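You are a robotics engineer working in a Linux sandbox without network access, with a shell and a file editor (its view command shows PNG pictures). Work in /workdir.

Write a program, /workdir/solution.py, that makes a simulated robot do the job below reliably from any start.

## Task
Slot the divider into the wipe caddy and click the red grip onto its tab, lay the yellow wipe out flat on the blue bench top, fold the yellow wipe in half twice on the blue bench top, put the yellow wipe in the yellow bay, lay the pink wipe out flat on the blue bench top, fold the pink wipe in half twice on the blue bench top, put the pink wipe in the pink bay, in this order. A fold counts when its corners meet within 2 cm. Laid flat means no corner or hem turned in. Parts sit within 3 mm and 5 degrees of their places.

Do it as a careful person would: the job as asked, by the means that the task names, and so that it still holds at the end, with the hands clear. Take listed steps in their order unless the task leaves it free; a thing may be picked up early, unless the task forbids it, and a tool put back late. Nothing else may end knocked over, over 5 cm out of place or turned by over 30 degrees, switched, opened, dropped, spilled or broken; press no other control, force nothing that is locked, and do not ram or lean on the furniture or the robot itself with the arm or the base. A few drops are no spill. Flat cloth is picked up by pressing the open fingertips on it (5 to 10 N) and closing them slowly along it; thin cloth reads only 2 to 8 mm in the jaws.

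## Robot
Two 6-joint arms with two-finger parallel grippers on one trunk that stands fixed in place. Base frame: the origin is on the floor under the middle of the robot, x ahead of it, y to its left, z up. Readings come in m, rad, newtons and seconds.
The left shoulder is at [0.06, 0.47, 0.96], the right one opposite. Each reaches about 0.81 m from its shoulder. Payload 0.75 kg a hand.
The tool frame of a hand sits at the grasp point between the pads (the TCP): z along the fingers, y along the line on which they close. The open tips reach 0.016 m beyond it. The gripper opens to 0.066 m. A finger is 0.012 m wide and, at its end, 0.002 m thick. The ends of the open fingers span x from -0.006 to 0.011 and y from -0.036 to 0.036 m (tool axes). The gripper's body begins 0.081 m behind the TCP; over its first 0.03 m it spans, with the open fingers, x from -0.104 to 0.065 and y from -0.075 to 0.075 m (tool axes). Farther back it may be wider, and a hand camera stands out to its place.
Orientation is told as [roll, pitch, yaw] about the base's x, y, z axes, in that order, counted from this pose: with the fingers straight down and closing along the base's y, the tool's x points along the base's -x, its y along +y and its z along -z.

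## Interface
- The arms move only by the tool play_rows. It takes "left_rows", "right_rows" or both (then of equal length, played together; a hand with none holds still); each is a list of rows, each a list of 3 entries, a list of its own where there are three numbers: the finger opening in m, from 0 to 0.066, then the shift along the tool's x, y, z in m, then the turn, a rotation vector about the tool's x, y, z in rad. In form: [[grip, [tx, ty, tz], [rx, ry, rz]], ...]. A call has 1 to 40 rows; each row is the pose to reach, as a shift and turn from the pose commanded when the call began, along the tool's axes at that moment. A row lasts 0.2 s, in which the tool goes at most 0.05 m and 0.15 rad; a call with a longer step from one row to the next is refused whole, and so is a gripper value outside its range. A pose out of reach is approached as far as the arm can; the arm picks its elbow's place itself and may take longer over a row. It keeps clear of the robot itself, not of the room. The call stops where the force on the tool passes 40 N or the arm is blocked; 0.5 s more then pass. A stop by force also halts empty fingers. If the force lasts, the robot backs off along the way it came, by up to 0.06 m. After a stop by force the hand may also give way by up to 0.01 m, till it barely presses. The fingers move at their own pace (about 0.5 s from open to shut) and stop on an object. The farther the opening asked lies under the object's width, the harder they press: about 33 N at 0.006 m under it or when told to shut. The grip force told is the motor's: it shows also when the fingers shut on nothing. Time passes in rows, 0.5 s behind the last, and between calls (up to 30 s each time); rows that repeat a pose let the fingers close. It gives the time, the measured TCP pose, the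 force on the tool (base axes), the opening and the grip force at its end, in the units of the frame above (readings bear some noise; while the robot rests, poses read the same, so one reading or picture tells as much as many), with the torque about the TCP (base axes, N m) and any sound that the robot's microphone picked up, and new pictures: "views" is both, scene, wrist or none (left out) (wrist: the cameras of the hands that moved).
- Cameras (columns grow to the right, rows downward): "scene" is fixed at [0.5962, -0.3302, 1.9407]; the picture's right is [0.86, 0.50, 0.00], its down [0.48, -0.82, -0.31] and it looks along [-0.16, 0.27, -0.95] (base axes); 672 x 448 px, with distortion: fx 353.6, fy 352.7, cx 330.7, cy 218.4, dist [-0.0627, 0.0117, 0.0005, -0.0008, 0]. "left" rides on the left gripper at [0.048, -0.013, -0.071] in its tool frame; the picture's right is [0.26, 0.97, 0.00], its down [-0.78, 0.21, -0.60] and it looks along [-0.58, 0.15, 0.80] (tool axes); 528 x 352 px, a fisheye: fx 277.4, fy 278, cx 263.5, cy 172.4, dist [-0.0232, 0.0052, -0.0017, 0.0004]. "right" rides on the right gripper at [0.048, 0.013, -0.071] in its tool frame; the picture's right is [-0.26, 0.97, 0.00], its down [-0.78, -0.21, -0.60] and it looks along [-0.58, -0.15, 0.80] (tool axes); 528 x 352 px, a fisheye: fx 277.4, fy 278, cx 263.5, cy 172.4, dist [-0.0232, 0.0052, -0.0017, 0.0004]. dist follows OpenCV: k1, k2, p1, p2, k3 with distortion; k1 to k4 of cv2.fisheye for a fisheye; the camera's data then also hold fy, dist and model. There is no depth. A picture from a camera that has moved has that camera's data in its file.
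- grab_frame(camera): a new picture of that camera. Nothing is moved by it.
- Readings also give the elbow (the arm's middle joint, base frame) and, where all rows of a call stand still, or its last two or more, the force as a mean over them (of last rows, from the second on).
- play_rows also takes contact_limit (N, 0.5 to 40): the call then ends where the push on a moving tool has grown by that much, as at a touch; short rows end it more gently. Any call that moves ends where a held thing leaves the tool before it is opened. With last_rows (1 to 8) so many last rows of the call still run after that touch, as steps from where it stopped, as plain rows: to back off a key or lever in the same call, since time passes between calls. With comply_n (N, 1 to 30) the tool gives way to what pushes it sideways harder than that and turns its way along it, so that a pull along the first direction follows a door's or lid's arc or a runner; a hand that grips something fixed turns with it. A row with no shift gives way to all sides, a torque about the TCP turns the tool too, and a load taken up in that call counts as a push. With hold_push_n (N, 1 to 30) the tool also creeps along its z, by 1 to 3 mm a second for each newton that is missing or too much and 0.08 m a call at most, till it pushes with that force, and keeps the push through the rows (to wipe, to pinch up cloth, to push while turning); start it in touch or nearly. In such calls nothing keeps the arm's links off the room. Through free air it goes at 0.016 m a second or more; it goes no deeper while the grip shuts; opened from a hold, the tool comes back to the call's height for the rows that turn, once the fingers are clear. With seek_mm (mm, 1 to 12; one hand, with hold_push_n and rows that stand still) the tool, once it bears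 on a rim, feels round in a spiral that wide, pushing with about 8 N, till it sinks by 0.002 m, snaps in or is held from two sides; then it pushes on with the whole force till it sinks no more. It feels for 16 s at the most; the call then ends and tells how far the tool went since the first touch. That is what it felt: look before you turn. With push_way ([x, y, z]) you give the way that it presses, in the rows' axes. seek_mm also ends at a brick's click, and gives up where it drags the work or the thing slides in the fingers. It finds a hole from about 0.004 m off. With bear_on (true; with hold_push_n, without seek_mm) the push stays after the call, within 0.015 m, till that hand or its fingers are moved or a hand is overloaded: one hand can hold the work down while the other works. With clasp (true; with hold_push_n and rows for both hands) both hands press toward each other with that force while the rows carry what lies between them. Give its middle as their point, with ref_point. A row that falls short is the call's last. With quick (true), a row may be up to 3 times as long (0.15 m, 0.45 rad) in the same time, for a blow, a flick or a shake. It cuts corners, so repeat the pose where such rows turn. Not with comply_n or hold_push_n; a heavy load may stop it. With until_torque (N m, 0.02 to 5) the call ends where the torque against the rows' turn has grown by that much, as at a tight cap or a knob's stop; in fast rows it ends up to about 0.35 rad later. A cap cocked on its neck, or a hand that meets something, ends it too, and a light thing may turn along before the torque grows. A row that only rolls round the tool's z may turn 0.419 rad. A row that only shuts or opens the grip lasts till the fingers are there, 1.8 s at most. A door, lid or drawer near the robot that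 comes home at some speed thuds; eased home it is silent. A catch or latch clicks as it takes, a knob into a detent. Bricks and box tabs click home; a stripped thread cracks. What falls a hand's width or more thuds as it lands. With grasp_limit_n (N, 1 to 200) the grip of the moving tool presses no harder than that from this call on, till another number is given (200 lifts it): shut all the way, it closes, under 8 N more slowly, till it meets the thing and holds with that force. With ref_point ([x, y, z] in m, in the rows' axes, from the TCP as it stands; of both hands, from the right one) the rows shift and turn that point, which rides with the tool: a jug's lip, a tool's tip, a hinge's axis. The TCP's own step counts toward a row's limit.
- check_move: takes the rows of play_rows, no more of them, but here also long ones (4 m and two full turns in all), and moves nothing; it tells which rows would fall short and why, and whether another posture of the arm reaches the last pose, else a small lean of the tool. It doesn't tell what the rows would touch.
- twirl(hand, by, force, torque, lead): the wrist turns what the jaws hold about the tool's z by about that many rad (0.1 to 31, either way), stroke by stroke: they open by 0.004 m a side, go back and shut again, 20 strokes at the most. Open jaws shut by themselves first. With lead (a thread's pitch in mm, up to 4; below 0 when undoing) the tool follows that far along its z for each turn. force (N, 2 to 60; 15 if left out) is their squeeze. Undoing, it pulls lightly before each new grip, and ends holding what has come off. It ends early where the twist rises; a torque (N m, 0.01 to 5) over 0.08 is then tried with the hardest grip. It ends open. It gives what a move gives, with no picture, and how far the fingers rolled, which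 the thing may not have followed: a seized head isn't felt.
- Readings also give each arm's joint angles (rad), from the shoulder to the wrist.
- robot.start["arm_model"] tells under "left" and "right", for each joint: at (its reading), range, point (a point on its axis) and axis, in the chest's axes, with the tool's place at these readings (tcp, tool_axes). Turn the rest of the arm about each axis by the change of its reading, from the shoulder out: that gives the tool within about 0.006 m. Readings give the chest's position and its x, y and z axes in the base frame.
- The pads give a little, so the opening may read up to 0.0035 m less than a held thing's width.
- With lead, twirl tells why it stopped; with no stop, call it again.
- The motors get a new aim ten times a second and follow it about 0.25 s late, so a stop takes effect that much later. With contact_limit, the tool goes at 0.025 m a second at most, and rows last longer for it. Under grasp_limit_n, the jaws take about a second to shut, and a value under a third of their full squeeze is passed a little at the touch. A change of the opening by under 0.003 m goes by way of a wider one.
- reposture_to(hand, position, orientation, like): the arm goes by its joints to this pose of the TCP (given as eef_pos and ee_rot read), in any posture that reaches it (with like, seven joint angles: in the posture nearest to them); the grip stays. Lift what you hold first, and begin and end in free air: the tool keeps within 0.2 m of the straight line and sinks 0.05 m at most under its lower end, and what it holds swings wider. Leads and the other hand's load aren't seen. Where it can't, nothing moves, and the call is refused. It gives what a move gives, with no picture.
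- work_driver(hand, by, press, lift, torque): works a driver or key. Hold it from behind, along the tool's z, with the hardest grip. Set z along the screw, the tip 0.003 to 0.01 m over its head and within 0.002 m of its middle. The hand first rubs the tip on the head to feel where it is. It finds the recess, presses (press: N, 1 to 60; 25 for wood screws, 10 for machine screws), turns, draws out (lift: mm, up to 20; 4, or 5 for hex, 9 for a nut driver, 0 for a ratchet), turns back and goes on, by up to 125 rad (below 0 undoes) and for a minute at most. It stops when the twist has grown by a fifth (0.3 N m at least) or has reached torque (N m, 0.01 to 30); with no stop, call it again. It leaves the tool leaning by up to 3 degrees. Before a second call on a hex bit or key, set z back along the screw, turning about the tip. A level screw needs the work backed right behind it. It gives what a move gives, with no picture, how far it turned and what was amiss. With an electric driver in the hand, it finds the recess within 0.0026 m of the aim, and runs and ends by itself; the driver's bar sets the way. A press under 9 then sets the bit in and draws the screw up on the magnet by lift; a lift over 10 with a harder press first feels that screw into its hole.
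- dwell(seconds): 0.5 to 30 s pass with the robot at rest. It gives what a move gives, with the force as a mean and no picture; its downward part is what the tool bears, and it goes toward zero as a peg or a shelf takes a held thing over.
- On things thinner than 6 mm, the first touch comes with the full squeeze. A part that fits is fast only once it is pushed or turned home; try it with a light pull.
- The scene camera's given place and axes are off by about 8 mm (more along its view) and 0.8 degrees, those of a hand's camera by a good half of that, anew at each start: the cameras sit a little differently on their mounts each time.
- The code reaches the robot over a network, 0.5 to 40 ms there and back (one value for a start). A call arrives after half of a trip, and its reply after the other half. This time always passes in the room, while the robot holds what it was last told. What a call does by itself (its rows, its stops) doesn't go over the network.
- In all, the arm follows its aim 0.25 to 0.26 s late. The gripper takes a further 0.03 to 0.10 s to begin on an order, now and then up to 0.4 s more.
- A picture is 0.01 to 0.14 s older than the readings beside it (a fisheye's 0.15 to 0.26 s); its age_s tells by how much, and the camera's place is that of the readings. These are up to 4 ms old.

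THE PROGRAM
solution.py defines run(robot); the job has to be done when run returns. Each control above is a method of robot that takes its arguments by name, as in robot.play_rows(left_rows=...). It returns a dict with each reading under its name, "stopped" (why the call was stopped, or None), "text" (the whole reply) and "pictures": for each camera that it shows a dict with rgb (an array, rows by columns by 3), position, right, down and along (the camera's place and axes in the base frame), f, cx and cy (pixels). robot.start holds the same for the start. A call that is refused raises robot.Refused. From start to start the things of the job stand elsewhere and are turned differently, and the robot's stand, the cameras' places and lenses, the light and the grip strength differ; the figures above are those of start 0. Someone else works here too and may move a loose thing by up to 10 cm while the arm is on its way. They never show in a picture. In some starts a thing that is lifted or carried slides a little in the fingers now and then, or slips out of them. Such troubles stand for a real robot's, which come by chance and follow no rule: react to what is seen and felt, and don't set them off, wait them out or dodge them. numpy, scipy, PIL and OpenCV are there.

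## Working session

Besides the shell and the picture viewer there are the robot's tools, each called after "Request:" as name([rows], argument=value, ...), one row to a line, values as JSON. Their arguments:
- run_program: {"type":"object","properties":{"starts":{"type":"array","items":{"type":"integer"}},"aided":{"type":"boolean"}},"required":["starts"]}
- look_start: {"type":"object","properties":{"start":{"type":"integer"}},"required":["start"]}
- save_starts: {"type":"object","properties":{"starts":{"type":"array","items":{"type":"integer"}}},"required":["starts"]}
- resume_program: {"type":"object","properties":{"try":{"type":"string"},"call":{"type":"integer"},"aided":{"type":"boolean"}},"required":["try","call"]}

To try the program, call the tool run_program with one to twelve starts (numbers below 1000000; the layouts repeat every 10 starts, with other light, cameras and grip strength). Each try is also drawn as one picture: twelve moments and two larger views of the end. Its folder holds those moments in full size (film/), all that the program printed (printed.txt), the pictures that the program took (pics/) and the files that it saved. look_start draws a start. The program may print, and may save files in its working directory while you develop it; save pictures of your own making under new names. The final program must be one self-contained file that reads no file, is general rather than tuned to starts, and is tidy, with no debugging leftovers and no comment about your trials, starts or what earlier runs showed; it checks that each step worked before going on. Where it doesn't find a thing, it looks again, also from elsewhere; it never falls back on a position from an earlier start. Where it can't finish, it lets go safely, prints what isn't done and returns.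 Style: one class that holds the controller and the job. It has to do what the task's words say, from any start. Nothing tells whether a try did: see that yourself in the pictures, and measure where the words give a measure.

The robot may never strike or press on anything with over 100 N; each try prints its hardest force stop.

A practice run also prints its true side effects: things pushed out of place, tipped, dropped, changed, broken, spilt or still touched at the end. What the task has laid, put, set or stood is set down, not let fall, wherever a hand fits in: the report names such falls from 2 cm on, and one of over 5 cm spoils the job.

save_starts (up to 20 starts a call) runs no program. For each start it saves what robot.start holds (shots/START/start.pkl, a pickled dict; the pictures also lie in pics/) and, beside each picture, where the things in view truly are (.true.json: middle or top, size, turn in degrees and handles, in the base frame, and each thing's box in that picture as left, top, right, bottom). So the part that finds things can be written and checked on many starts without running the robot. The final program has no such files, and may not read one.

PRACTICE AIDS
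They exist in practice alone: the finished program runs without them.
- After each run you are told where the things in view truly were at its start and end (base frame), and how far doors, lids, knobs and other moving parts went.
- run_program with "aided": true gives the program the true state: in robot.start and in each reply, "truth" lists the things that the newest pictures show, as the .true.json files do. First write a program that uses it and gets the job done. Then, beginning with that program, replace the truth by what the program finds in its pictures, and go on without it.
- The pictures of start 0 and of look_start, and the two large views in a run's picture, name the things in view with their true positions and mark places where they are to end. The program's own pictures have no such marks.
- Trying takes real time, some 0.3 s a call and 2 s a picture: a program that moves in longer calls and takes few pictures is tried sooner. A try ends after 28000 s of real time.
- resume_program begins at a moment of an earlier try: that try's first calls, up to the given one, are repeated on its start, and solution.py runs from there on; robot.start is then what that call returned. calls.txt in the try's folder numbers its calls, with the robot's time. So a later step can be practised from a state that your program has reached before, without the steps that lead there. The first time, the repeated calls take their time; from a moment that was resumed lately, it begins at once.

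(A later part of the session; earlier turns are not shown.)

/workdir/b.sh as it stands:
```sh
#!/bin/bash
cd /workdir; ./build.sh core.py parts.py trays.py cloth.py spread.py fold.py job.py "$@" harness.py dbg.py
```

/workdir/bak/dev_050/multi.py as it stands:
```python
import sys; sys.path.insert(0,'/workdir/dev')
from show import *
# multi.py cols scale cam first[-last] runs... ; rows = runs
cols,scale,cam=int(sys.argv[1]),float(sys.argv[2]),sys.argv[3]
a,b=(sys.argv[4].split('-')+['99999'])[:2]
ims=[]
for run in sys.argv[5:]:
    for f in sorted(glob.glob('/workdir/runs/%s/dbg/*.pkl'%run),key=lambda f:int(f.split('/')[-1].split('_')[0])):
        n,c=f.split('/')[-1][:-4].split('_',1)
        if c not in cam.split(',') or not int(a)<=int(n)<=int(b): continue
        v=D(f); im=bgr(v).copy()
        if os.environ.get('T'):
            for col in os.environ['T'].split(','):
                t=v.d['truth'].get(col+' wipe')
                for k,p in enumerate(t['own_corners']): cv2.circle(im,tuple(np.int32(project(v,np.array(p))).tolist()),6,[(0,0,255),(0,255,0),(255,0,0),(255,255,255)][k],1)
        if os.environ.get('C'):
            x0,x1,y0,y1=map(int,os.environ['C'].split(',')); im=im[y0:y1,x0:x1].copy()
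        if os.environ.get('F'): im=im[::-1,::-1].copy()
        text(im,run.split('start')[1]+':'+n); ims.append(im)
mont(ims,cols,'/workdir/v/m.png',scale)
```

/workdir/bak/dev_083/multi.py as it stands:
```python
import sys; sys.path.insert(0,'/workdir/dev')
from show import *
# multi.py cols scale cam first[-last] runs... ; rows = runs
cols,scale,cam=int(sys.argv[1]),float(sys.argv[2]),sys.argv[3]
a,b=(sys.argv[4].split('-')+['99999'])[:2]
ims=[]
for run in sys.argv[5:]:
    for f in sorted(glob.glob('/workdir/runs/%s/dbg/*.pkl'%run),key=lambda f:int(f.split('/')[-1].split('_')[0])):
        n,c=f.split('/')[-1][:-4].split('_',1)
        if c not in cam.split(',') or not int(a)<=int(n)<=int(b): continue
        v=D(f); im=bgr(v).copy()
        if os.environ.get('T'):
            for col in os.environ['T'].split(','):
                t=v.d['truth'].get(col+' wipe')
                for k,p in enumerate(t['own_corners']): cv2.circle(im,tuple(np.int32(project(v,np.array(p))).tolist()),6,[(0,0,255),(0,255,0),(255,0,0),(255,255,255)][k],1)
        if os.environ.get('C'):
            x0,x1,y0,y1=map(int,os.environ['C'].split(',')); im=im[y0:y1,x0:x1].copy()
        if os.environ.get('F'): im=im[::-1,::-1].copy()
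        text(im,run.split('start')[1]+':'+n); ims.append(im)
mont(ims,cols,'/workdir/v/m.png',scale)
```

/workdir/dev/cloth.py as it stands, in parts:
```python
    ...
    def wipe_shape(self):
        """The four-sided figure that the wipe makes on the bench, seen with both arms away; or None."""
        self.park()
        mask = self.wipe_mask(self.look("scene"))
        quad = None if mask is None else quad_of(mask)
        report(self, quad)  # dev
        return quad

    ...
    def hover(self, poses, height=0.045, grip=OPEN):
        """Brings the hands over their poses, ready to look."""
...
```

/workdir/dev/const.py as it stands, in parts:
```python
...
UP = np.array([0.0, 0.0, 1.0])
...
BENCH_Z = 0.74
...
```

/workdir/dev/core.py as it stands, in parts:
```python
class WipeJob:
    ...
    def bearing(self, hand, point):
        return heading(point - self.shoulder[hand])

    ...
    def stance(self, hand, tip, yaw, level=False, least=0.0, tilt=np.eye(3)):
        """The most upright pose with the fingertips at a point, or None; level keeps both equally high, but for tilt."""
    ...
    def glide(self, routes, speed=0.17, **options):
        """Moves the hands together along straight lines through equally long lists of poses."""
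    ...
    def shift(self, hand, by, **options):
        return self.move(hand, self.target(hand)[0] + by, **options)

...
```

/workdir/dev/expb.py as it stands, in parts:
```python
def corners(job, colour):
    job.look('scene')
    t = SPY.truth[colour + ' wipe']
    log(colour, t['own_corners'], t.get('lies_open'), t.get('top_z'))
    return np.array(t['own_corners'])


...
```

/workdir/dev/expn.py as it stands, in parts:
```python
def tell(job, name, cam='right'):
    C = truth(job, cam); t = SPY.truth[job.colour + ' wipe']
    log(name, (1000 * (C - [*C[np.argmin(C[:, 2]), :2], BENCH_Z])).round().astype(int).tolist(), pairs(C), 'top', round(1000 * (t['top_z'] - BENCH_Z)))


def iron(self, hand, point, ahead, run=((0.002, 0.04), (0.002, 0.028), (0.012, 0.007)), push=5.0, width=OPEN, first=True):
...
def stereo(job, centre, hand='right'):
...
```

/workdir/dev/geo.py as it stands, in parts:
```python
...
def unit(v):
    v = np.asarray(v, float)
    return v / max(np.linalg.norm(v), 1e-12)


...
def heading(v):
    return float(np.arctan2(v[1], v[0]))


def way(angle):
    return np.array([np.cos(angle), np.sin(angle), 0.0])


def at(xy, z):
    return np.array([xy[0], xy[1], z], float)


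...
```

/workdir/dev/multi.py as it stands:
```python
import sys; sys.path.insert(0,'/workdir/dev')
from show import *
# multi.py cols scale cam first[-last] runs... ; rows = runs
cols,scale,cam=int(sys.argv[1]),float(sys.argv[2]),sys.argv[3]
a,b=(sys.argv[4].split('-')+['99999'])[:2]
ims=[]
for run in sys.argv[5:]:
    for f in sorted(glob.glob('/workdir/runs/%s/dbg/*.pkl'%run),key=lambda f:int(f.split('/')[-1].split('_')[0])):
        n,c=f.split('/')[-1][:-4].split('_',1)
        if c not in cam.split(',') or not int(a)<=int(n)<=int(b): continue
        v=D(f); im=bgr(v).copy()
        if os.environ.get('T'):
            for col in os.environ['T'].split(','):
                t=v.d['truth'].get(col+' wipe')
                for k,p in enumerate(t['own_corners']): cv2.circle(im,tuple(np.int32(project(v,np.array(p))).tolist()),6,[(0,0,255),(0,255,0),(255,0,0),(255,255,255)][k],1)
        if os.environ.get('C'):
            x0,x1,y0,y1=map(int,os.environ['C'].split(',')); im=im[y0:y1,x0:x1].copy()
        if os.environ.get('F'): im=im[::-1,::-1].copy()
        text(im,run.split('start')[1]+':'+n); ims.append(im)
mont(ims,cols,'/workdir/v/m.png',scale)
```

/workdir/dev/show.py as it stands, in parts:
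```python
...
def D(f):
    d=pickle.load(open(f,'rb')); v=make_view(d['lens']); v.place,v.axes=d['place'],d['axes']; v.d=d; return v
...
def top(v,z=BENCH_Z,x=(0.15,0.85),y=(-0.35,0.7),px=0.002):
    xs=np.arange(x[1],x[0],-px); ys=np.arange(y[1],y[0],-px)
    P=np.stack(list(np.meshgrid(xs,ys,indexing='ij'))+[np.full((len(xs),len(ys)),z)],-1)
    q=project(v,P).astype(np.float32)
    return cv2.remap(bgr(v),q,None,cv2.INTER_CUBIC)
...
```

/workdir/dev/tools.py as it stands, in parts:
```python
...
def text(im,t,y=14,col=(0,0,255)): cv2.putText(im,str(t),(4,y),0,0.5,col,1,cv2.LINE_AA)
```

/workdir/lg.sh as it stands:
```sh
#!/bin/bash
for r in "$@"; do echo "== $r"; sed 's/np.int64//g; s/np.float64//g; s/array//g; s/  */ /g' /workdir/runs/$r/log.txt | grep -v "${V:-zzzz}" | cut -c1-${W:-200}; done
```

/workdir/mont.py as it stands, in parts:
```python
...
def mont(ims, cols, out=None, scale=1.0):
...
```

```bash
cd /workdir; cat dev/pvis.py dev/geo.py; grep -h 'sight_part\|above\|worked\|home' runs/08[0-6]_*/log.txt | cut -c1-170 | tail -60
```

```text
# ---------------------------------------------------------------- the divider and its grip

def dark_of(view):
    return view.light < 0.5 * np.median(view.light[view.blue] if view.blue.any() else view.light)


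def find_divider(view, bench, caddy):
    """The x, y and heading of the divider, a long pale plate in a black rest, or None."""
    z = REST_SEAT + 0.027
    free = map_polygon(outline_of(bench, BENCH_SIZE)) & ~map_polygon(outline_of(caddy, np.add(CADDY_SIZE, 0.012)))
    free &= ~grown(to_map(view, view.yellow | view.pink, z), 5)
    pale, dark = to_map(view, pale_of(view, 90), z) & free, to_map(view, dark_of(view), z) & free
    for rest in blobs(shrunk(grown(dark, 5), 5), 250):
        middle, length, width, yaw = box_of(map_points(np.argwhere(rest)))
        if abs(length - REST_SIZE[0]) < 0.025 and width < REST_SIZE[1] + 0.02:
            plate = map_points(np.argwhere(pale & map_polygon(rectangle(middle, 0.22, 0.07, yaw)) & grown(rest, 22)))
            along, aside = ((plate - middle) @ rot_z(yaw))[:, :2].T
            if len(plate) > 60 and np.ptp(along) > 0.1:
                return np.r_[(middle + rot_z(yaw) @ [0, np.median(aside), 0])[:2], yaw]
    return None


def find_grip(view, bench, z=BENCH_Z + GRIP_SIZE[2] / 2):
    """The x, y and heading of the red grip, or None."""
    for blob in blobs(to_map(view, view.red, z) & map_polygon(outline_of(bench, BENCH_SIZE)), 80):
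        points = map_points(np.argwhere(blob))
        if len(points) < 900:
            return np.r_[points.mean(0)[:2], heading(np.linalg.eigh(np.cov(points[:, :2].T))[1][:, 1])]
    return None


def silhouette(boxes, eye):
    """Points on the outline of some boxes as seen from eye, with the edge's direction and the way out at each."""
    lines = []
    for middle, size in boxes:
        for along, a, b in (np.roll(np.eye(3), k, 0) for k in range(3)):
            for one, other in ((a, b), (a, -b), (-a, b), (-a, -b)):
                centre, length = middle + (one + other) * size / 2, along @ size
                if ((eye - centre) @ one > 0) != ((eye - centre) @ other > 0):
                    lines += [(centre + t * length * along, along, unit(one + other))
                              for t in np.linspace(-0.4, 0.4, max(3, int(length / 0.005)))]
    return np.moveaxis(np.array(lines), 1, 0)


def fit_part(view, boxes, pose_of, spread, colours):
    """Fits the numbers x, on which a part's pose depends, to its outline. Gives x and the share of it that was seen."""
    x, share = np.zeros(len(spread)), 0.0
    for reach, scale in ((22, 6), (9, 2.5), (4, 1)):
        position, axes = pose_of(x)
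        own, own_alongs, own_outs = silhouette(boxes, (view.place - position) @ axes)
        found, pixels = find_edges(view, *colours, position + own @ axes.T, own_alongs @ axes.T, own_outs @ axes.T, reach)
        if len(found) < 6:
            return x, 0.0
        seen = rays(view, pixels)

        def misfit(x):
            position, axes = pose_of(x)
            errors = line_misfit(view, view.place, seen, position + own[found] @ axes.T, own_alongs[found] @ axes.T) / scale
            return np.r_[np.sign(errors) * np.sqrt(np.log1p(errors ** 2)), x / spread]

        result = least_squares(misfit, x, x_scale=spread, max_nfev=12)
        x, share = result.x, np.sum(np.abs(result.fun[:len(found)]) < 1) / len(own)
    return x, share


def part_colours(view, boxes):
    """What tells a part from its ground: a field that falls at its outline, the pixels in it and those round it."""
    r, g, b = np.moveaxis(view.rgb, 2, 0)
    if boxes is GRIP:
        return r - g, view.red, ~view.red & (view.light > 60)
    return r, pale_of(view, 90), view.blue | dark_of(view)


# ---------------------------------------------------------------- geometry

def unit(v):
    v = np.asarray(v, float)
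    return v / max(np.linalg.norm(v), 1e-12)


def wrap(angle, period=2 * np.pi):
    return (angle + period / 2) % period - period / 2


def heading(v):
    return float(np.arctan2(v[1], v[0]))


def way(angle):
    return np.array([np.cos(angle), np.sin(angle), 0.0])


def at(xy, z):
    return np.array([xy[0], xy[1], z], float)


def between(rows, steps):
    """Rows of a table at fractional indices."""
    return np.stack([np.interp(steps, np.arange(len(rows)), column) for column in np.transpose(rows)], -1)


def turn(vector):
    return cv2.Rodrigues(np.asarray(vector, float))[0]


def turn_of(matrix):
    return Rotation.from_matrix(matrix).as_rotvec()


def rot_z(a):
    c, s = np.cos(a), np.sin(a)
    return np.array([[c, -s, 0], [s, c, 0], [0, 0, 1.0]])


def rot_y(a):
    c, s = np.cos(a), np.sin(a)
    return np.array([[c, 0, s], [0, 1.0, 0], [-s, 0, c]])


def attitude(yaw, lean=0.0, toward=None):
    """Tool axes: turned by yaw, the fingertips leaning from straight down toward a heading."""
    toward = yaw if toward is None else toward
    return turn(lean * way(toward - np.pi / 2)) @ rot_z(yaw) @ DOWN


def from_rpy(angles):
    return Rotation.from_euler("xyz", angles).as_matrix() @ DOWN


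def to_rpy(axes):
    return Rotation.from_matrix(axes @ DOWN).as_euler("xyz")


def camera_of(picture):
    """A picture's place and axes (columns: right, down, along)."""
    axes = np.column_stack([picture["right"], picture["down"], picture["along"]])
    u, _, vt = np.linalg.svd(axes)
    return np.array(picture["position"], float), u @ vt


def to_pixels(lens, local):
    """Pixels of points that are given in the camera's own axes."""
    local = np.asarray(local, float)
    x, y, z = local[..., 0], local[..., 1], local[..., 2]
    k = lens["dist"]
    if lens["model"] == "fisheye":
        r = np.hypot(x, y) + 1e-12
        t = np.arctan2(r, z)
        t2 = np.minimum(t * t, 2.5)
        scale = t * (1 + t2 * (k[0] + t2 * (k[1] + t2 * (k[2] + t2 * k[3])))) / r
        u, v = x * scale, y * scale
    else:
        z = np.maximum(z, 1e-6)
        x, y = x / z, y / z
        r2 = np.minimum(x * x + y * y, 2.5)
        scale = 1 + r2 * (k[0] + r2 * (k[1] + r2 * k[4]))
        u = x * scale + 2 * k[2] * x * y + k[3] * (r2 + 2 * x * x)
        v = y * scale + k[2] * (r2 + 2 * y * y) + 2 * k[3] * x * y
    return np.stack([lens["f"] * u + lens["cx"], lens["fy"] * v + lens["cy"]], -1)


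def to_rays(lens, pixels):
    """Unit rays of pixels, in the camera's own axes."""
    pixels = np.asarray(pixels, float)
    flat = pixels.reshape(-1, 2)
    k = np.asarray(lens["dist"], float)
    if lens["model"] == "fisheye":
        xy = (flat - [lens["cx"], lens["cy"]]) / [lens["f"], lens["fy"]]
        r = np.linalg.norm(xy, axis=1) + 1e-12
        t = r.copy()
        for _ in range(6):
            t2 = t * t
            t = r / (1 + t2 * (k[0] + t2 * (k[1] + t2 * (k[2] + t2 * k[3]))))
        rays = np.column_stack([xy * (np.sin(t) / r)[:, None], np.cos(t)])
    else:
        matrix = np.array([[lens["f"], 0, lens["cx"]], [0, lens["fy"], lens["cy"]], [0, 0, 1.0]])
        xy = cv2.undistortPoints(flat[:, None], matrix, k)[:, 0] if len(flat) else flat
        rays = np.column_stack([xy, np.ones(len(xy))])
        rays /= np.linalg.norm(rays, axis=1, keepdims=True)
    return rays.reshape(pixels.shape[:-1] + (3,))
[29 64s 85r] sight_part [0.7 0.3 7. ] share 0.52 truth err (array([-2.2, -0.8]), np.float64(0.5))
[32 69s 91r] sight_part [-0.6 -0.5  1.2] share 0.57 truth err (array([-2.8, -1.3]), np.float64(0.5))
[40 81s 111r] above [0.451, -0.251, 0.83] 90.0 1 [0.796, 0.864] tool err [-3.6 -1.8 -5.4] 0.0029
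[42 87s 120r] worked 0.0026
[45 90s 126r] home 0.017486674922228884
[50 93s 134r] above [0.455, -0.249, 0.833] 90.0 11 [0.782, 0.883] tool err [-0.1 -0.4 -3.6] 0.0029
[52 99s 144r] worked -0.0012
[55 102s 149r] home 0.01773697867303725
[60 105s 155r] above [0.455, -0.248, 0.835] 89.0 11 [0.784, 0.886] tool err [-0.2  0.5 -1.3] 0.0029
[62 111s 163r] worked -0.0022
[65 114s 169r] home 0.017538728514317037
[70 117s 176r] above [0.455, -0.248, 0.834] 90.0 11 [0.784, 0.885] tool err [-0.2  1.2 -1.9] 0.0029
[72 123s 188r] worked -0.0013
[75 126s 193r] home 0.017816813851420754
[29 66s 87r] sight_part [-7.5  1.3  7.3] share 0.58 truth err (array([3.1, 2.1]), np.float64(0.5))
[32 70s 94r] sight_part [ 0.1 -0.2  0.8] share 0.54 truth err (array([3.2, 1.9]), np.float64(0.5))
[40 80s 111r] above [0.505, -0.201, 0.834] 90.0 0 [0.801, 0.868] tool err [ 0.1 -0.8 -2.6] 0.0029
[42 86s 120r] worked -0.0003
[45 89s 125r] home -0.0002549517014214242
[52 102s 142r] sight_part [  0.9   1.2 -27.3] share 0.91 truth err (array([-4.2, -0.2]), np.float64(0.9))
[55 106s 148r] sight_part [ -0.5  -0.2 -11.5] share 0.82 truth err (array([-4.7, -0.5]), np.float64(0.2))
[63 117s 166r] above [0.505, -0.199, 0.84] 90.0 0 [0.829, 0.851] tool err [-0.9  0.5 -1.5] 0.017
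[65 122s 175r] worked -0.0008
[68 125s 179r] home -0.00010747144082579041
[29 63s 83r] sight_part [ 1.8  3.1 -7.5] share 0.56 truth err (array([-4. ,  2.7]), np.float64(0.7))
[32 68s 89r] sight_part [ 0.4 -0.5  1.9] share 0.45 truth err (array([-3.7,  2.2]), np.float64(0.8))
[40 78s 109r] above [0.502, -0.15, 0.828] 90.0 1 [0.794, 0.862] tool err [-2.7 -0.  -9.4] 0.003
[42 84s 117r] worked -0.0024
[45 87s 122r] home -0.0003067630239935726
[52 100s 139r] sight_part [ 1.3  0.3 15.7] share 0.97 truth err (array([ 3. , -0.5]), np.float64(0.7))
[55 104s 145r] sight_part [ -0.5   0.9 -10.5] share 0.82 truth err (array([2.5, 0.4]), np.float64(0.1))
[63 115s 161r] above [0.504, -0.152, 0.839] 90.0 0 [0.828, 0.851] tool err [-0.7  0.  -3.1] 0.0172
[65 120s 170r] worked -0.0005
[68 122s 176r] home -0.0007320540283012322
[29 63s 83r] sight_part [  4.6   0.2 -47.1] share 0.57 truth err (array([-2.2, -2.5]), np.float64(-0.3))
[32 68s 90r] sight_part [0.  0.4 5.2] share 0.57 truth err (array([-2.2, -2. ]), np.float64(0.0))
[40 78s 108r] above [0.454, -0.25, 0.833] 90.0 1 [0.799, 0.867] tool err [-1.2  0.3 -4. ] 0.0029
[42 84s 116r] worked -0.0013
[45 87s 121r] home -1.655654302412657e-05
[52 100s 139r] sight_part [ 0.4 -0.7 -4.7] share 0.94 truth err (array([-0.8,  0.4]), np.float64(0.6))
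[55 105s 145r] sight_part [-0.2  0.7 -8.2] share 0.82 truth err (array([-0.9,  1.1]), np.float64(0.1))
[63 116s 163r] above [0.454, -0.25, 0.839] -90.0 0 [0.828, 0.85] tool err [-1.   0.4 -3.2] 0.0167
[65 120s 170r] worked -0.0001
[68 123s 176r] home -0.00015113071101247044
```

```bash
cd /workdir; ls runs/086_start2/dbg | tr '\n' ' ' | cut -c1-1500; F=1 T=yellow,pink python3 dev/multi.py 4 0.75 right,left 228-243 086_start2; cp v/m.png v/a.png; F=1 T=pink python3 dev/multi.py 4 0.75 right,left 441-456 086_start2; python3 -c "
import cv2,numpy as np
a=cv2.imread('/workdir/v/a.png');b=cv2.imread('/workdir/v/m.png');cv2.imwrite('/workdir/v/m.png',np.vstack([a,b]))"
```

```text
004_scene.pkl 006_right.pkl 008_right.pkl 010_right.pkl 012_right.pkl 014_right.pkl 017_left.pkl 019_left.pkl 021_left.pkl 023_left.pkl 025_scene.pkl 026_scene.pkl 029_right.pkl 032_right.pkl 039_right.pkl 040_right.pkl 049_scene.pkl 052_right.pkl 055_right.pkl 062_right.pkl 063_right.pkl 072_scene.pkl 073_scene.pkl 076_left.pkl 079_left.pkl 081_left.pkl 085_scene.pkl 086_scene.pkl 087_scene.pkl 090_left.pkl 098_right.pkl 102_scene.pkl 105_right.pkl 123_scene.pkl 125_scene.pkl 130_scene.pkl 133_left.pkl 144_scene.pkl 146_scene.pkl 151_scene.pkl 155_right.pkl 156_left.pkl 170_scene.pkl 172_scene.pkl 177_scene.pkl 181_left.pkl 182_right.pkl 188_left.pkl 189_right.pkl 191_left.pkl 192_right.pkl 194_left.pkl 195_right.pkl 199_left.pkl 201_right.pkl 203_scene.pkl 213_scene.pkl 218_left.pkl 219_right.pkl 228_right.pkl 230_right.pkl 231_left.pkl 233_right.pkl 235_right.pkl 237_right.pkl 241_left.pkl 243_right.pkl 245_scene.pkl 254_scene.pkl 263_right.pkl 267_right.pkl 269_scene.pkl 270_scene.pkl 277_scene.pkl 284_scene.pkl 291_scene.pkl 292_scene.pkl 295_left.pkl 302_right.pkl 309_scene.pkl 312_left.pkl 319_right.pkl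 323_scene.pkl 326_right.pkl 339_scene.pkl 341_scene.pkl 346_scene.pkl 349_left.pkl 360_scene.pkl 362_scene.pkl 367_scene.pkl 371_right.pkl 372_left.pkl 383_scene.pkl 385_scene.pkl 390_scene.pkl 394_left.pkl 395_right.pkl 401_left.pkl 402_right.pkl 404_left.pkl 405_right.pkl 407_left.pkl 408_right.pkl 412_left.pkl 414_right.pkl 416_scene.pkl 426_scene.pkl 431_left.pkl 43
```

View /workdir/v/m.png

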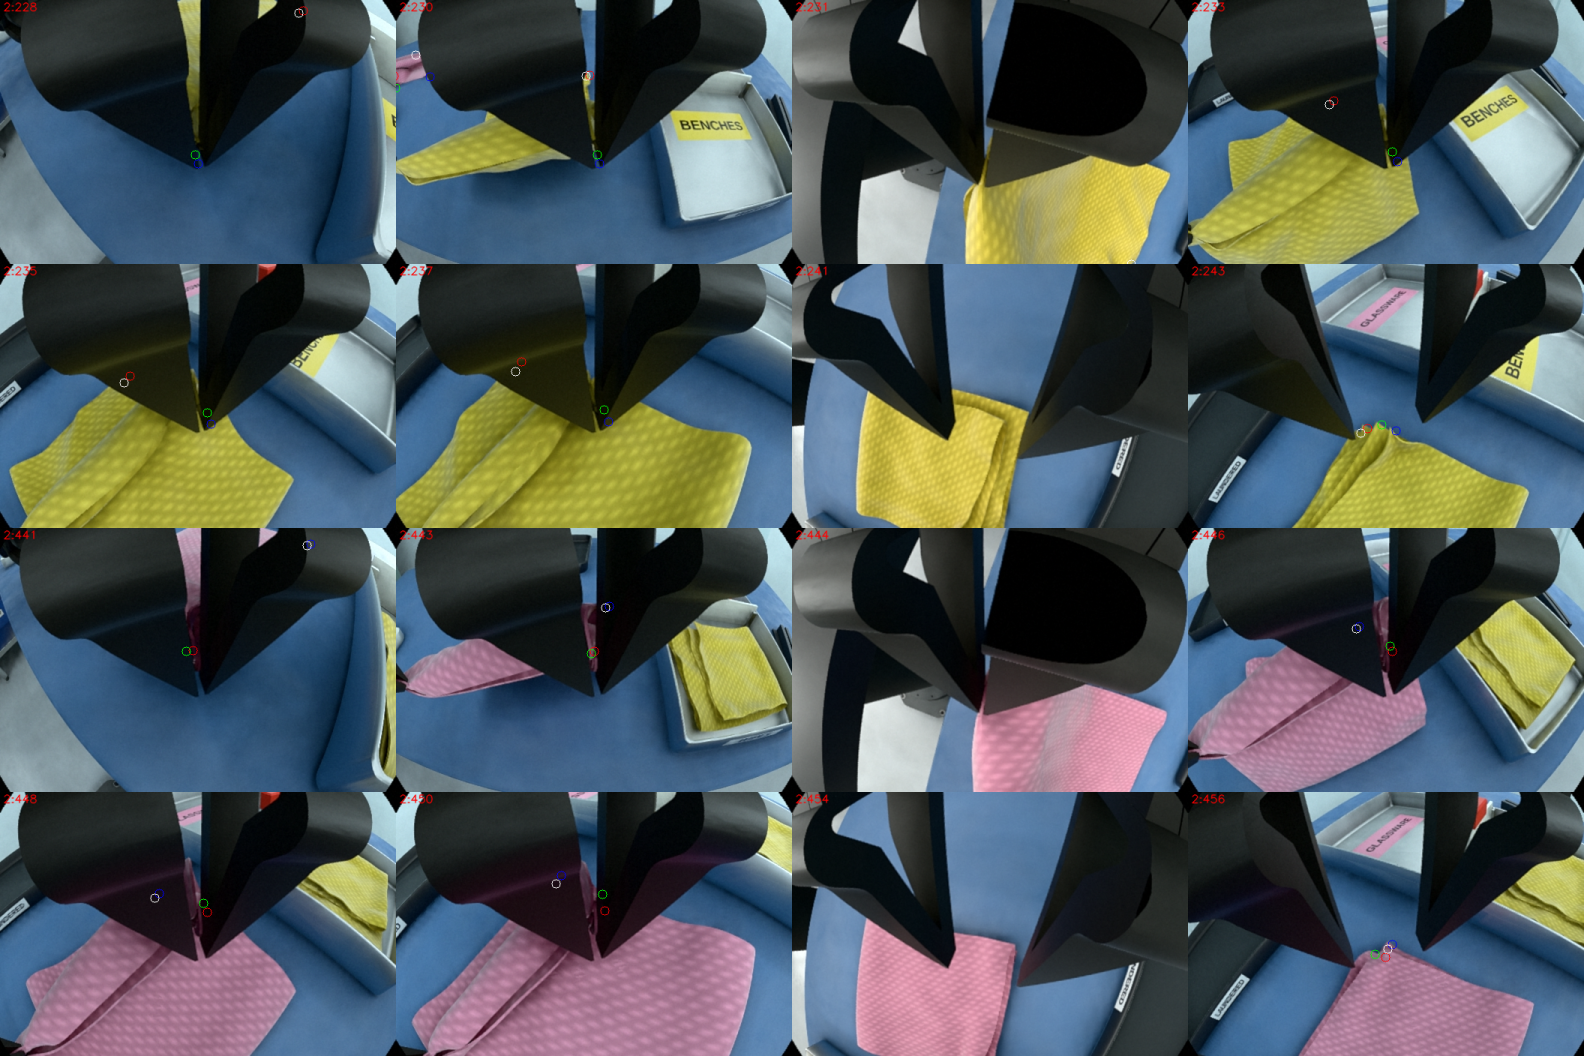

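```bash
cd /workdir; cat >> dev/expn.py <<'EOF'


def stroke(self, hand, point, out, run, push=6.0):
    poses = [self.stance(hand, at(point, BENCH_Z + z) - s * way(out), self.bearing(hand, point)) for s, z in run]
    self.hover({hand: poses[0]}, 0.02, 0.0)
    self.glide({hand: poses[:-1]}, speed=0.05, hold=1)
    tell(self, 'stroke', hand)
    self.glide({hand: poses[-1:]}, pushes={hand: push}, speed=0.05, hold=2)
    self.shift(hand, 0.06 * UP, speed=0.1, hold=2); tell(self, 'stroked', hand)
EOF
cat > cmd.txt <<'EOF'
q = job.wipe_shape(); stereo(job, q.corners.mean(0))
a, b = q.corners[0], q.corners[3]; ahead = heading(b - a) - np.pi / 2
iron(job, 'right', a + 0.05 * unit(b - a), ahead)
iron(job, 'right', a + 0.095 * unit(b - a), ahead, first=False)
q = job.wipe_shape()
stroke(job, 'right', q.corners[1] + 0.012 * unit(b - a), ahead, ((0.08, 0.03), (0.065, 0.011), (0.02, 0.011), (0.012, 0.005)))
q = job.wipe_shape(); stereo(job, q.corners.mean(0))
EOF
./b.sh expn.py
```

```text
(no output)
```

Request:
resume_program(try="086_start2", call=245, aided=true)

```text
start 2: the program ran to its end; ended at 507 s after 43 calls; force stops 0; side effects: wp pink tub was pushed out of place; picture: runs/097_start2/film.png
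truly, at the start (base frame, m): divider middle [0.445, -0.375, 0.779], turned -23.0 degrees; red grip middle [0.424, -0.472, 0.751], turned 1.0 degrees; yellow wipe middle [0.394, 0.458, 0.766], its own corners [[0.377, 0.579, 0.747], [0.38, 0.465, 0.745], [0.498, 0.38, 0.771], [0.34, 0.498, 0.751]], 19% lying open; blue bench top top [0.56, 0.1, 0.74], turned -90.0 degrees; yellow bay top [0.405, -0.2, 0.744], turned -90.0 degrees; pink wipe middle [0.617, 0.46, 0.758], its own corners [[0.64, 0.537, 0.741], [0.575, 0.464, 0.741], [0.584, 0.322, 0.744], [0.732, 0.508, 0.741]], 32% lying open; pink bay top [0.605, -0.2, 0.744], turned -90.0 degrees; white wash tray middle [0.399, 0.481, 0.752], turned -102.0 degrees; black wash tray middle [0.465, 0.099, 0.752], turned -10.0 degrees; wipe caddy middle [0.505, -0.2, 0.76], turned -90.0 degrees
truly, at the end (base frame, m): divider middle [0.506, -0.2, 0.777], turned 90.0 degrees; red grip middle [0.506, -0.2, 0.807], turned 91.0 degrees; yellow wipe middle [0.49, 0.036, 0.746], its own corners [[0.587, 0.007, 0.748], [0.573, -0.006, 0.755], [0.565, -0.01, 0.761], [0.59, 0.012, 0.741]], 28% lying open; blue bench top top [0.56, 0.1, 0.74], turned -90.0 degrees; yellow bay top [0.405, -0.2, 0.744], turned -90.0 degrees; pink wipe middle [0.617, 0.46, 0.758], its own corners [[0.64, 0.537, 0.741], [0.575, 0.464, 0.741], [0.584, 0.322, 0.744], [0.732, 0.508, 0.741]], 32% lying open; pink bay top [0.605, -0.2, 0.744], turned -90.0 degrees; wipe caddy middle [0.505, -0.2, 0.76], turned -90.0 degrees; black wash tray middle [0.722, 0.114, 0.752], turned -91.0 degrees; white wash tray middle [0.4, 0.481, 0.752], turned -102.0 degrees; divider rest middle [0.444, -0.375, 0.752], turned -22.0 degrees
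```

```bash
cd /workdir; R=$(ls runs | tail -1); V='CHECK\|trays' W=220 ./lg.sh $R; F=1 T=yellow python3 dev/multi.py 4 0.75 right 245 $R
```

```text
== 097_start2
[0 436s 0r] resumed ['/workdir/runs/086_start2/ck_245.pkl'] ((0.00010000000000010001), '/workdir/runs/086_start2/ck_245.pkl')
[248 448s 18r] STATE yellow [[536, -26, 8], [519, -30, 25], [503, -28, 34], [542, -21, 1]] open 0.27 top 34 sides [10, 24, 18, 52] xy 40 3d 52
[248 448s 18r] QUAD ([[390, -40], [548, -26], [530, 116], [386, 111]], 'sides', [158, 143, 144, 151], 'gaps', [8, 8, 2, 3], 'bends', [1, 1, 1, 1])
[249 454s 25r] TEXT ['right hand out of reach, approached as far as the arm can: row 23 (row 23: the arm is stretched; short by 0.027 m and 0.035 rad)']
[261 465s 44r] ironed [-1.5 -0.4 -2.8]
[263 467s 49r] iron [[-5, -5, 8], [-24, -9, 25], [-38, -7, 34], [0, 0, 1]] xy 39 3d 51 top 34
[266 470s 54r] ironed [-7.8 -2.3 -2.1]
[268 472s 58r] iron [[-5, -5, 8], [-24, -8, 25], [-38, -7, 34], [0, 0, 1]] xy 39 3d 51 top 34
[270 478s 64r] STATE yellow [[544, -26, 8], [525, -29, 25], [511, -28, 34], [549, -21, 1]] open 0.27 top 34 sides [10, 26, 17, 51] xy 39 3d 51
[270 478s 64r] QUAD ([[396, -39], [554, -26], [539, 117], [395, 112]], 'sides', [159, 145, 144, 150], 'gaps', [8, 8, 3, 3], 'bends', [2, 1, 1, 1])
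[274 488s 78r] stroke [[-3, -5, 8], [-19, -16, 22], [-33, -23, 31], [0, 0, 1]] xy 40 3d 50 top 31
[277 491s 88r] stroked [[-3, -5, 8], [-17, -18, 15], [-25, -22, 21], [0, 0, 1]] xy 33 3d 39 top 21
[279 496s 93r] STATE yellow [[587, 7, 8], [573, -6, 15], [565, -10, 21], [590, 12, 1]] open 0.28 top 21 sides [9, 20, 11, 39] xy 33 3d 39
[279 496s 93r] QUAD ([[453, -61], [598, 3], [529, 136], [397, 78]], 'sides', [159, 150, 144, 150], 'gaps', [6, 10, 3, 2], 'bends', [3, 1, 1, 1])
```

View /workdir/v/m.png

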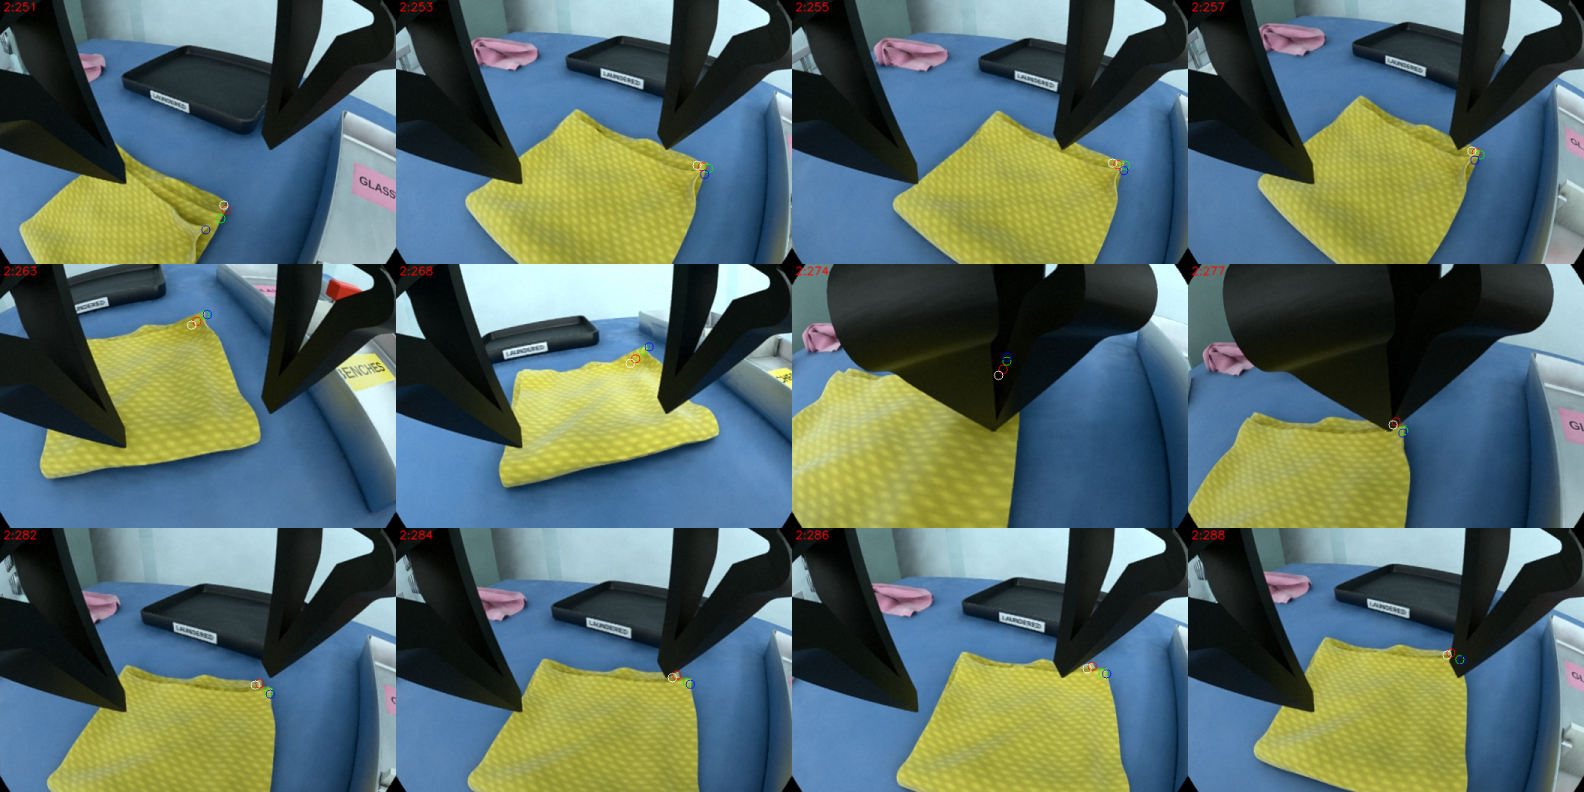

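```bash
cd /workdir; cat dev/show.py dev/off.py; for r in 087 088 089 090 091; do V='CHECK\|trays\|down\|room\|corner' W=200 ./lg.sh ${r}_start2; ls runs/${r}_start2/dbg | tr '\n' ' '; echo; done; grep 'QUAD' runs/086_start2/log.txt | cut -c1-200 | sed -n '5,6p;15,16p'
```

```text
import sys,os; sys.path.insert(0,'/workdir/dev')
from tools import *
def D(f):
    d=pickle.load(open(f,'rb')); v=make_view(d['lens']); v.place,v.axes=d['place'],d['axes']; v.d=d; return v
def crop_scene(v,im,s=1):
    b=v.d['bench']; P=placed(b,[[-0.33,-0.35,0.74],[0.3,-0.35,0.74],[0.3,0.62,0.74],[-0.33,0.62,0.74]])
    return im
def top(v,z=BENCH_Z,x=(0.15,0.85),y=(-0.35,0.7),px=0.002):
    xs=np.arange(x[1],x[0],-px); ys=np.arange(y[1],y[0],-px)
    P=np.stack(list(np.meshgrid(xs,ys,indexing='ij'))+[np.full((len(xs),len(ys)),z)],-1)
    q=project(v,P).astype(np.float32)
    return cv2.remap(bgr(v),q,None,cv2.INTER_CUBIC)
if __name__=='__main__':
    # show.py run cols scale sel...
    run,cols,scale=sys.argv[1],int(sys.argv[2]),float(sys.argv[3])
    fs=sorted(glob.glob('/workdir/runs/%s/dbg/*.pkl'%run))
    fs=[f for f in fs if f.split('_')[-1][:-4] in('scene','left','right')]
    sel=sys.argv[4:]
    def ok(n):
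        for s in sel:
            if '-' in s:
                a,b=s.split('-')
                if int(a)<=n<=int(b or 99999): return True
            elif int(s)==n: return True
    ims=[]
    for f in fs:
        n=int(f.split('/')[-1].split('_')[0])
        if not ok(n) or ('scene' in f and 'w' in os.environ.get('ONLY','')): continue
        v=D(f)
        im=top(v) if 'scene' in f else bgr(v)
        im=cv2.resize(im,(528,352)); text(im,f.split('/')[-1][:-4]); ims.append(im)
    mont(ims,cols,'/workdir/v/m.png',scale)
import sys; sys.path.insert(0,'/workdir/dev')
from show import *
exec(open('/workdir/solution.py').read())
def log(*a): print(*a)
def J(ck):
    job=WipeJob.__new__(WipeJob); job.__dict__.update(pickle.load(open('/workdir/runs/'+ck+'.pkl','rb'))[1]); return job
== 087_start2
[0 328s 0r] resumed ['/workdir/runs/086_start2/ck_177.pkl'] ((0.00020000000000020002), '/workdir/runs/086_start2/ck_177.pkl')
[178 328s 1r] STATE yellow [[288, 253, 1], [295, -34, 11], [586, -34, 1], [578, 254, 1]] open 0.99 top 11 sides [290, 287, 291, 288] xy 414 3d 414
[178 328s 1r] QUAD ([[298, -41], [585, -37], [582, 249], [294, 249]], 'sides', [287, 287, 288, 291], 'gaps', [7, 4, 2, 5], 'bends', [1, 4, 3, 2])
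[179 328s 3r] before [[0, 0, 1], [7, -287, 11], [298, -287, 1], [290, 1, 1]] xy 414 3d 414 top 11
[188 343s 56r] pinched [0.0021, 0.0021]
[197 350s 114r] laid [[[-6, 18, 21], [-5, -249, 19], [22, -260, -19], [8, 27, -19]], [[-8, 253, 21], [-7, -14, 19], [20, -25, -19], [6, 262, -19]]] [([-1., -2., -0.]), ([-2., 1., -4.])]
[205 361s 147r] STATE yellow [[484, 254, 3], [499, -31, 2], [497, -35, 1], [484, 253, 1]] open 0.5 top 12 sides [2, 285, 5, 288] xy 289 3d 289
[205 361s 147r] QUAD ([[360, -44], [500, -38], [488, 254], [345, 243]], 'sides', [140, 292, 143, 288], 'gaps', [2, 4, 4, 3], 'bends', [1, 2, 2, 2])
[212 381s 225r] slid {'left': ([6. , 7.1, 1.3]), 'right': ([ 8.5, -3.1, 1.7])}
[215 388s 245r] STATE yellow [[601, -23, 3], [318, -41, 2], [313, -40, 1], [600, -22, 1]] open 0.5 top 12 sides [2, 284, 5, 288] xy 289 3d 289
[215 388s 245r] QUAD ([[317, -40], [608, -23], [591, 121], [306, 101]], 'sides', [291, 145, 285, 141], 'gaps', [5, 5, 5, 3], 'bends', [1, 2, 2, 1])
[225 418s 373r] pinched [0.0025]
[229 424s 410r] pinched [0.0]
[229 424s 410r] Traceback (most recent call last):
 File "solution.py", line 2006, in run
 exec(open('/workdir/cmd.txt').read(), {**globals(), 'job': job, 'start': start})
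 ~~~~^^^^^^^^^^^^^^^^^^^^^^^^^^^^^^^^^^^^^^^^^^^^^^^^^^^^^^^^^^^^^^^^^^^^^^^^^^^^
 File "<string>", line 4, in <module>
 File "solution.py", line 1741, in fold_again
 self.pinch({"left": poses["left"]}, SPINE[0] + SPINE[1], {"left": back})
 ~~~~~~~~~~^^^^^^^^^^^^^^^^^^^^^^^^^^^^^^^^^^^^^^^^^^^^^^^^^^^^^^^^^^^^^^
 File "solution.py", line 1384, in pinch
 self.check_hold(*poses)
 ~~~~~~~~~~~~~~~^^^^^^^^
 File "solution.py", line 1388, in check_hold
 raise RuntimeError("the wipe is not in the fingers")
RuntimeError: the wipe is not in the fingers

178_scene.pkl 179_scene.pkl 183_left.pkl 184_right.pkl 190_left.pkl 191_right.pkl 193_left.pkl 194_right.pkl 196_left.pkl 197_right.pkl 201_left.pkl 203_right.pkl 205_scene.pkl 215_scene.pkl 220_left.pkl 221_right.pkl 
== 088_start2
[0 388s 0r] resumed ['/workdir/runs/087_start2/ck_215.pkl'] ((0.000999999999999659), '/workdir/runs/087_start2/ck_215.pkl')
[216 388s 1r] STATE yellow [[601, -23, 3], [318, -41, 2], [313, -40, 1], [600, -22, 1]] open 0.5 top 12 sides [2, 284, 5, 288] xy 289 3d 289
[216 388s 1r] QUAD ([[317, -40], [607, -23], [591, 121], [306, 101]], 'sides', [291, 145, 286, 141], 'gaps', [5, 5, 5, 3], 'bends', [1, 2, 2, 1])
[224 408s 29r] STOP stopped in row 6 (right hand): the held thing left the tool; the commanded pose is now the measured one
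[226 410s 40r] pinched [0.0023]
[227 410s 41r] held [[268, 2, -12], [-6, -1, 27], [-13, -7, 6], [267, 1, -14]]
[232 417s 72r] pinched [0.0017]
[238 425s 125r] at 0.0021 [[73, -30, -22], [-8, 8, 34], [-14, 18, 14], [70, -31, -24]]
[245 430s 147r] folded [[3, 2, 2], [1, 12, 14], [-6, 11, 23], [0, 0, 1]] xy 13 3d 25 top 23
[246 435s 152r] TEXT ['left hand out of reach, approached as far as the arm can: row 21 (row 21: joint 4, 6 at its end (1 is at the shoulder); short by 0.008 m and 0.052 rad)']
[247 435s 154r] STATE yellow [[541, -46, 2], [539, -36, 14], [532, -37, 23], [538, -48, 1]] open 0.27 top 23 sides [4, 16, 11, 25] xy 13 3d 25
[247 435s 154r] QUAD ([[400, -69], [544, -47], [520, 102], [377, 76]], 'sides', [146, 151, 145, 147], 'gaps', [2, 2, 10, 4], 'bends', [1, 2, 1, 1])
[248 442s 161r] TEXT ['right hand out of reach, approached as far as the arm can: row 24 (row 24: the arm is stretched; short by 0.012 m and 0.0 rad)']
[251 446s 170r] ironed [-4.8 1. -3. ]
[253 448s 177r] iron [[3, 1, 2], [2, 12, 14], [-4, 12, 22], [0, 0, 1]] xy 13 3d 25 top 22
[256 451s 184r] ironed [-3.5 1.3 -3.7]
[258 452s 189r] iron [[3, 2, 2], [1, 13, 14], [-5, 12, 22], [0, 0, 1]] xy 13 3d 25 top 22
[261 456s 195r] ironed [-6.9 0.6 -4.9]
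[263 457s 199r] iron [[3, 2, 2], [1, 13, 14], [-5, 12, 22], [0, 0, 1]] xy 13 3d 25 top 22
[266 469s 215r] STATE yellow [[547, -44, 2], [545, -33, 14], [539, -34, 22], [544, -46, 1]] open 0.27 top 22 sides [4, 16, 10, 25] xy 13 3d 25
[266 469s 215r] QUAD ([[406, -61], [550, -45], [533, 105], [388, 85]], 'sides', [145, 151, 146, 147], 'gaps', [2, 3, 9, 4], 'bends', [1, 1, 1, 1])
216_scene.pkl 221_right.pkl 227_right.pkl 228_left.pkl 234_left.pkl 238_right.pkl 242_left.pkl 244_right.pkl 245_right.pkl 247_scene.pkl 253_right.pkl 258_right.pkl 263_right.pkl 266_scene.pkl 
== 089_start2
[0 417s 0r] resumed ['/workdir/runs/088_start2/ck_232.pkl'] ((0.00019999999999997797), '/workdir/runs/088_start2/ck_232.pkl')
[237 423s 30r] at 0.0021 [[120, -25, -72], [-7, 3, 33], [-18, 4, 12], [117, -27, -74]]
[244 428s 45r] folded [[3, 2, 3], [-64, 3, 35], [-106, 7, 19], [0, 0, 1]] xy 109 3d 110 top 35
[245 433s 55r] TEXT ['left hand out of reach, approached as far as the arm can: row 22 (row 22: joint 4, 6 at its end (1 is at the shoulder); short by 0.011 m and 0.052 rad)']
[246 433s 56r] STATE yellow [[539, -46, 3], [472, -45, 35], [430, -41, 19], [536, -48, 1]] open 0.29 top 35 sides [4, 74, 45, 108] xy 109 3d 110
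[246 433s 56r] QUAD ([[383, -72], [544, -46], [519, 91], [360, 79]], 'sides', [163, 140, 159, 153], 'gaps', [7, 4, 1, 10], 'bends', [1, 2, 5, 2])
[250 443s 67r] ironed [-2.1 1.8 -3.2]
[252 444s 74r] iron [[3, 1, 3], [-64, 2, 35], [-106, 6, 20], [0, 0, 1]] xy 109 3d 110 top 35
234_left.pkl 237_right.pkl 241_left.pkl 243_right.pkl 244_right.pkl 246_scene.pkl 252_right.pkl 
== 090_start2
[0 417s 0r] resumed ['/workdir/runs/088_start2/ck_232.pkl'] ((0.00019999999999997797), '/workdir/runs/088_start2/ck_232.pkl')
[238 425s 42r] at 0.0021 [[75, -28, -32], [-8, 8, 33], [-8, 24, 13], [72, -29, -34]]
[245 430s 58r] folded [[3, 2, 3], [-4, 14, 12], [-23, 4, 40], [0, 0, 1]] xy 26 3d 45 top 40
[246 435s 64r] TEXT ['left hand out of reach, approached as far as the arm can: row 21 (row 21: joint 4, 6 at its end (1 is at the shoulder); short by 0.008 m and 0.052 rad)']
[247 435s 66r] STATE yellow [[544, -44, 3], [537, -32, 12], [518, -42, 40], [541, -46, 1]] open 0.26 top 40 sides [4, 17, 35, 45] xy 26 3d 45
[247 435s 66r] QUAD ([[402, -71], [549, -45], [521, 94], [379, 76]], 'sides', [149, 141, 143, 148], 'gaps', [5, 4, 2, 5], 'bends', [1, 2, 1, 1])
[251 446s 83r] ironed [-3.9 1. -4. ]
[253 448s 90r] iron [[3, 2, 3], [-4, 14, 12], [-23, 5, 40], [0, 0, 1]] xy 26 3d 46 top 40
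234_left.pkl 238_right.pkl 242_left.pkl 244_right.pkl 245_right.pkl 247_scene.pkl 253_right.pkl 
== 091_start2
[0 435s 0r] resumed ['/workdir/runs/088_start2/ck_247.pkl'] ((0.00019999999999997797), '/workdir/runs/088_start2/ck_247.pkl')
[250 447s 13r] STATE yellow [[541, -46, 2], [539, -36, 14], [532, -37, 23], [538, -48, 1]] open 0.27 top 23 sides [4, 16, 11, 25] xy 13 3d 25
[250 447s 13r] QUAD ([[400, -69], [544, -47], [520, 102], [378, 76]], 'sides', [146, 151, 145, 146], 'gaps', [2, 3, 10, 3], 'bends', [1, 2, 1, 1])
[251 452s 19r] TEXT ['right hand out of reach, approached as far as the arm can: row 20 (row 20: joint 2 at its end (1 is at the shoulder); short by 0.016 m and 0.017 rad)']
[256 457s 33r] pat 0.014 6.0 [[3, 2, 2], [2, 14, 10], [-3, 8, 13], [0, 0, 1]] xy 14 3d 17 top 15
[260 468s 64r] pat 0.014 18.0 [[3, 2, 2], [2, 14, 10], [-3, 8, 12], [0, 0, 1]] xy 14 3d 17 top 14
[264 473s 80r] pat 0.028 12.0 [[3, 2, 2], [2, 14, 10], [-3, 9, 13], [0, 0, 1]] xy 14 3d 17 top 14
[268 478s 99r] stroke [[3, 2, 2], [1, 14, 10], [-3, 8, 13], [0, 0, 1]] xy 14 3d 17 top 14
250_scene.pkl 256_right.pkl 260_right.pkl 264_right.pkl 268_right.pkl 
[213 387s 1161r] QUAD ([[320, -40], [607, -20], [593, 122], [308, 102]], 'sides', [287, 144, 286, 142], 'gaps', [4, 4, 11, 2], 'bends', [4, 1, 6, 2])
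[245 436s 1329r] QUAD ([[391, -41], [547, -26], [531, 116], [386, 110]], 'sides', [157, 143, 145, 151], 'gaps', [8, 8, 4, 4], 'bends', [2, 1, 1, 1])
[416 756s 2634r] QUAD ([[372, -52], [512, -36], [476, 253], [332, 238]], 'sides', [142, 291, 145, 293], 'gaps', [3, 3, 2, 4], 'bends', [1, 1, 1, 1])
[426 783s 2712r] QUAD ([[317, -41], [603, -21], [594, 122], [300, 100]], 'sides', [287, 144, 295, 143], 'gaps', [3, 4, 5, 5], 'bends', [2, 1, 2, 1])
```

```bash
cd /workdir; cat > dev/t_loop.py <<'EOF'
exec(open('/workdir/dev/off.py').read())
ims=[]
for f,col in (('086_start2/dbg/235_right','yellow'),('086_start2/dbg/237_right','yellow'),('086_start2/dbg/243_right','yellow'),('086_start2/dbg/241_left','yellow'),('086_start2/dbg/448_right','pink'),('086_start2/dbg/450_right','pink'),('086_start2/dbg/456_right','pink'),('086_start2/dbg/454_left','pink'),('088_start2/dbg/234_left','yellow'),('088_start2/dbg/238_right','yellow'),('088_start2/dbg/244_right','yellow'),('088_start2/dbg/242_left','yellow')):
    v=D('/workdir/runs/'+f+'.pkl')
    im=top(v,z=0.744,x=(0.30,0.62),y=(-0.12,0.2),px=0.001)
    for x in np.arange(0.32,0.62,0.02): cv2.line(im,(300,int((0.62-x)*1000)),(320,int((0.62-x)*1000)),(0,0,255) if abs(x-0.4)<0.001 else (0,0,0),1)
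    for k,p in enumerate(v.d['truth'][col+' wipe']['own_corners']): cv2.circle(im,(int((0.2-p[1])*1000),int((0.62-p[0])*1000)),4,[(0,0,255),(0,255,0),(255,0,0),(255,255,255)][k],1)
    text(im,f[-9:]); ims.append(im)
mont(ims,4,'/workdir/v/m.png',1.1)
EOF
python3 dev/t_loop.py
```

```text
(no output)
```

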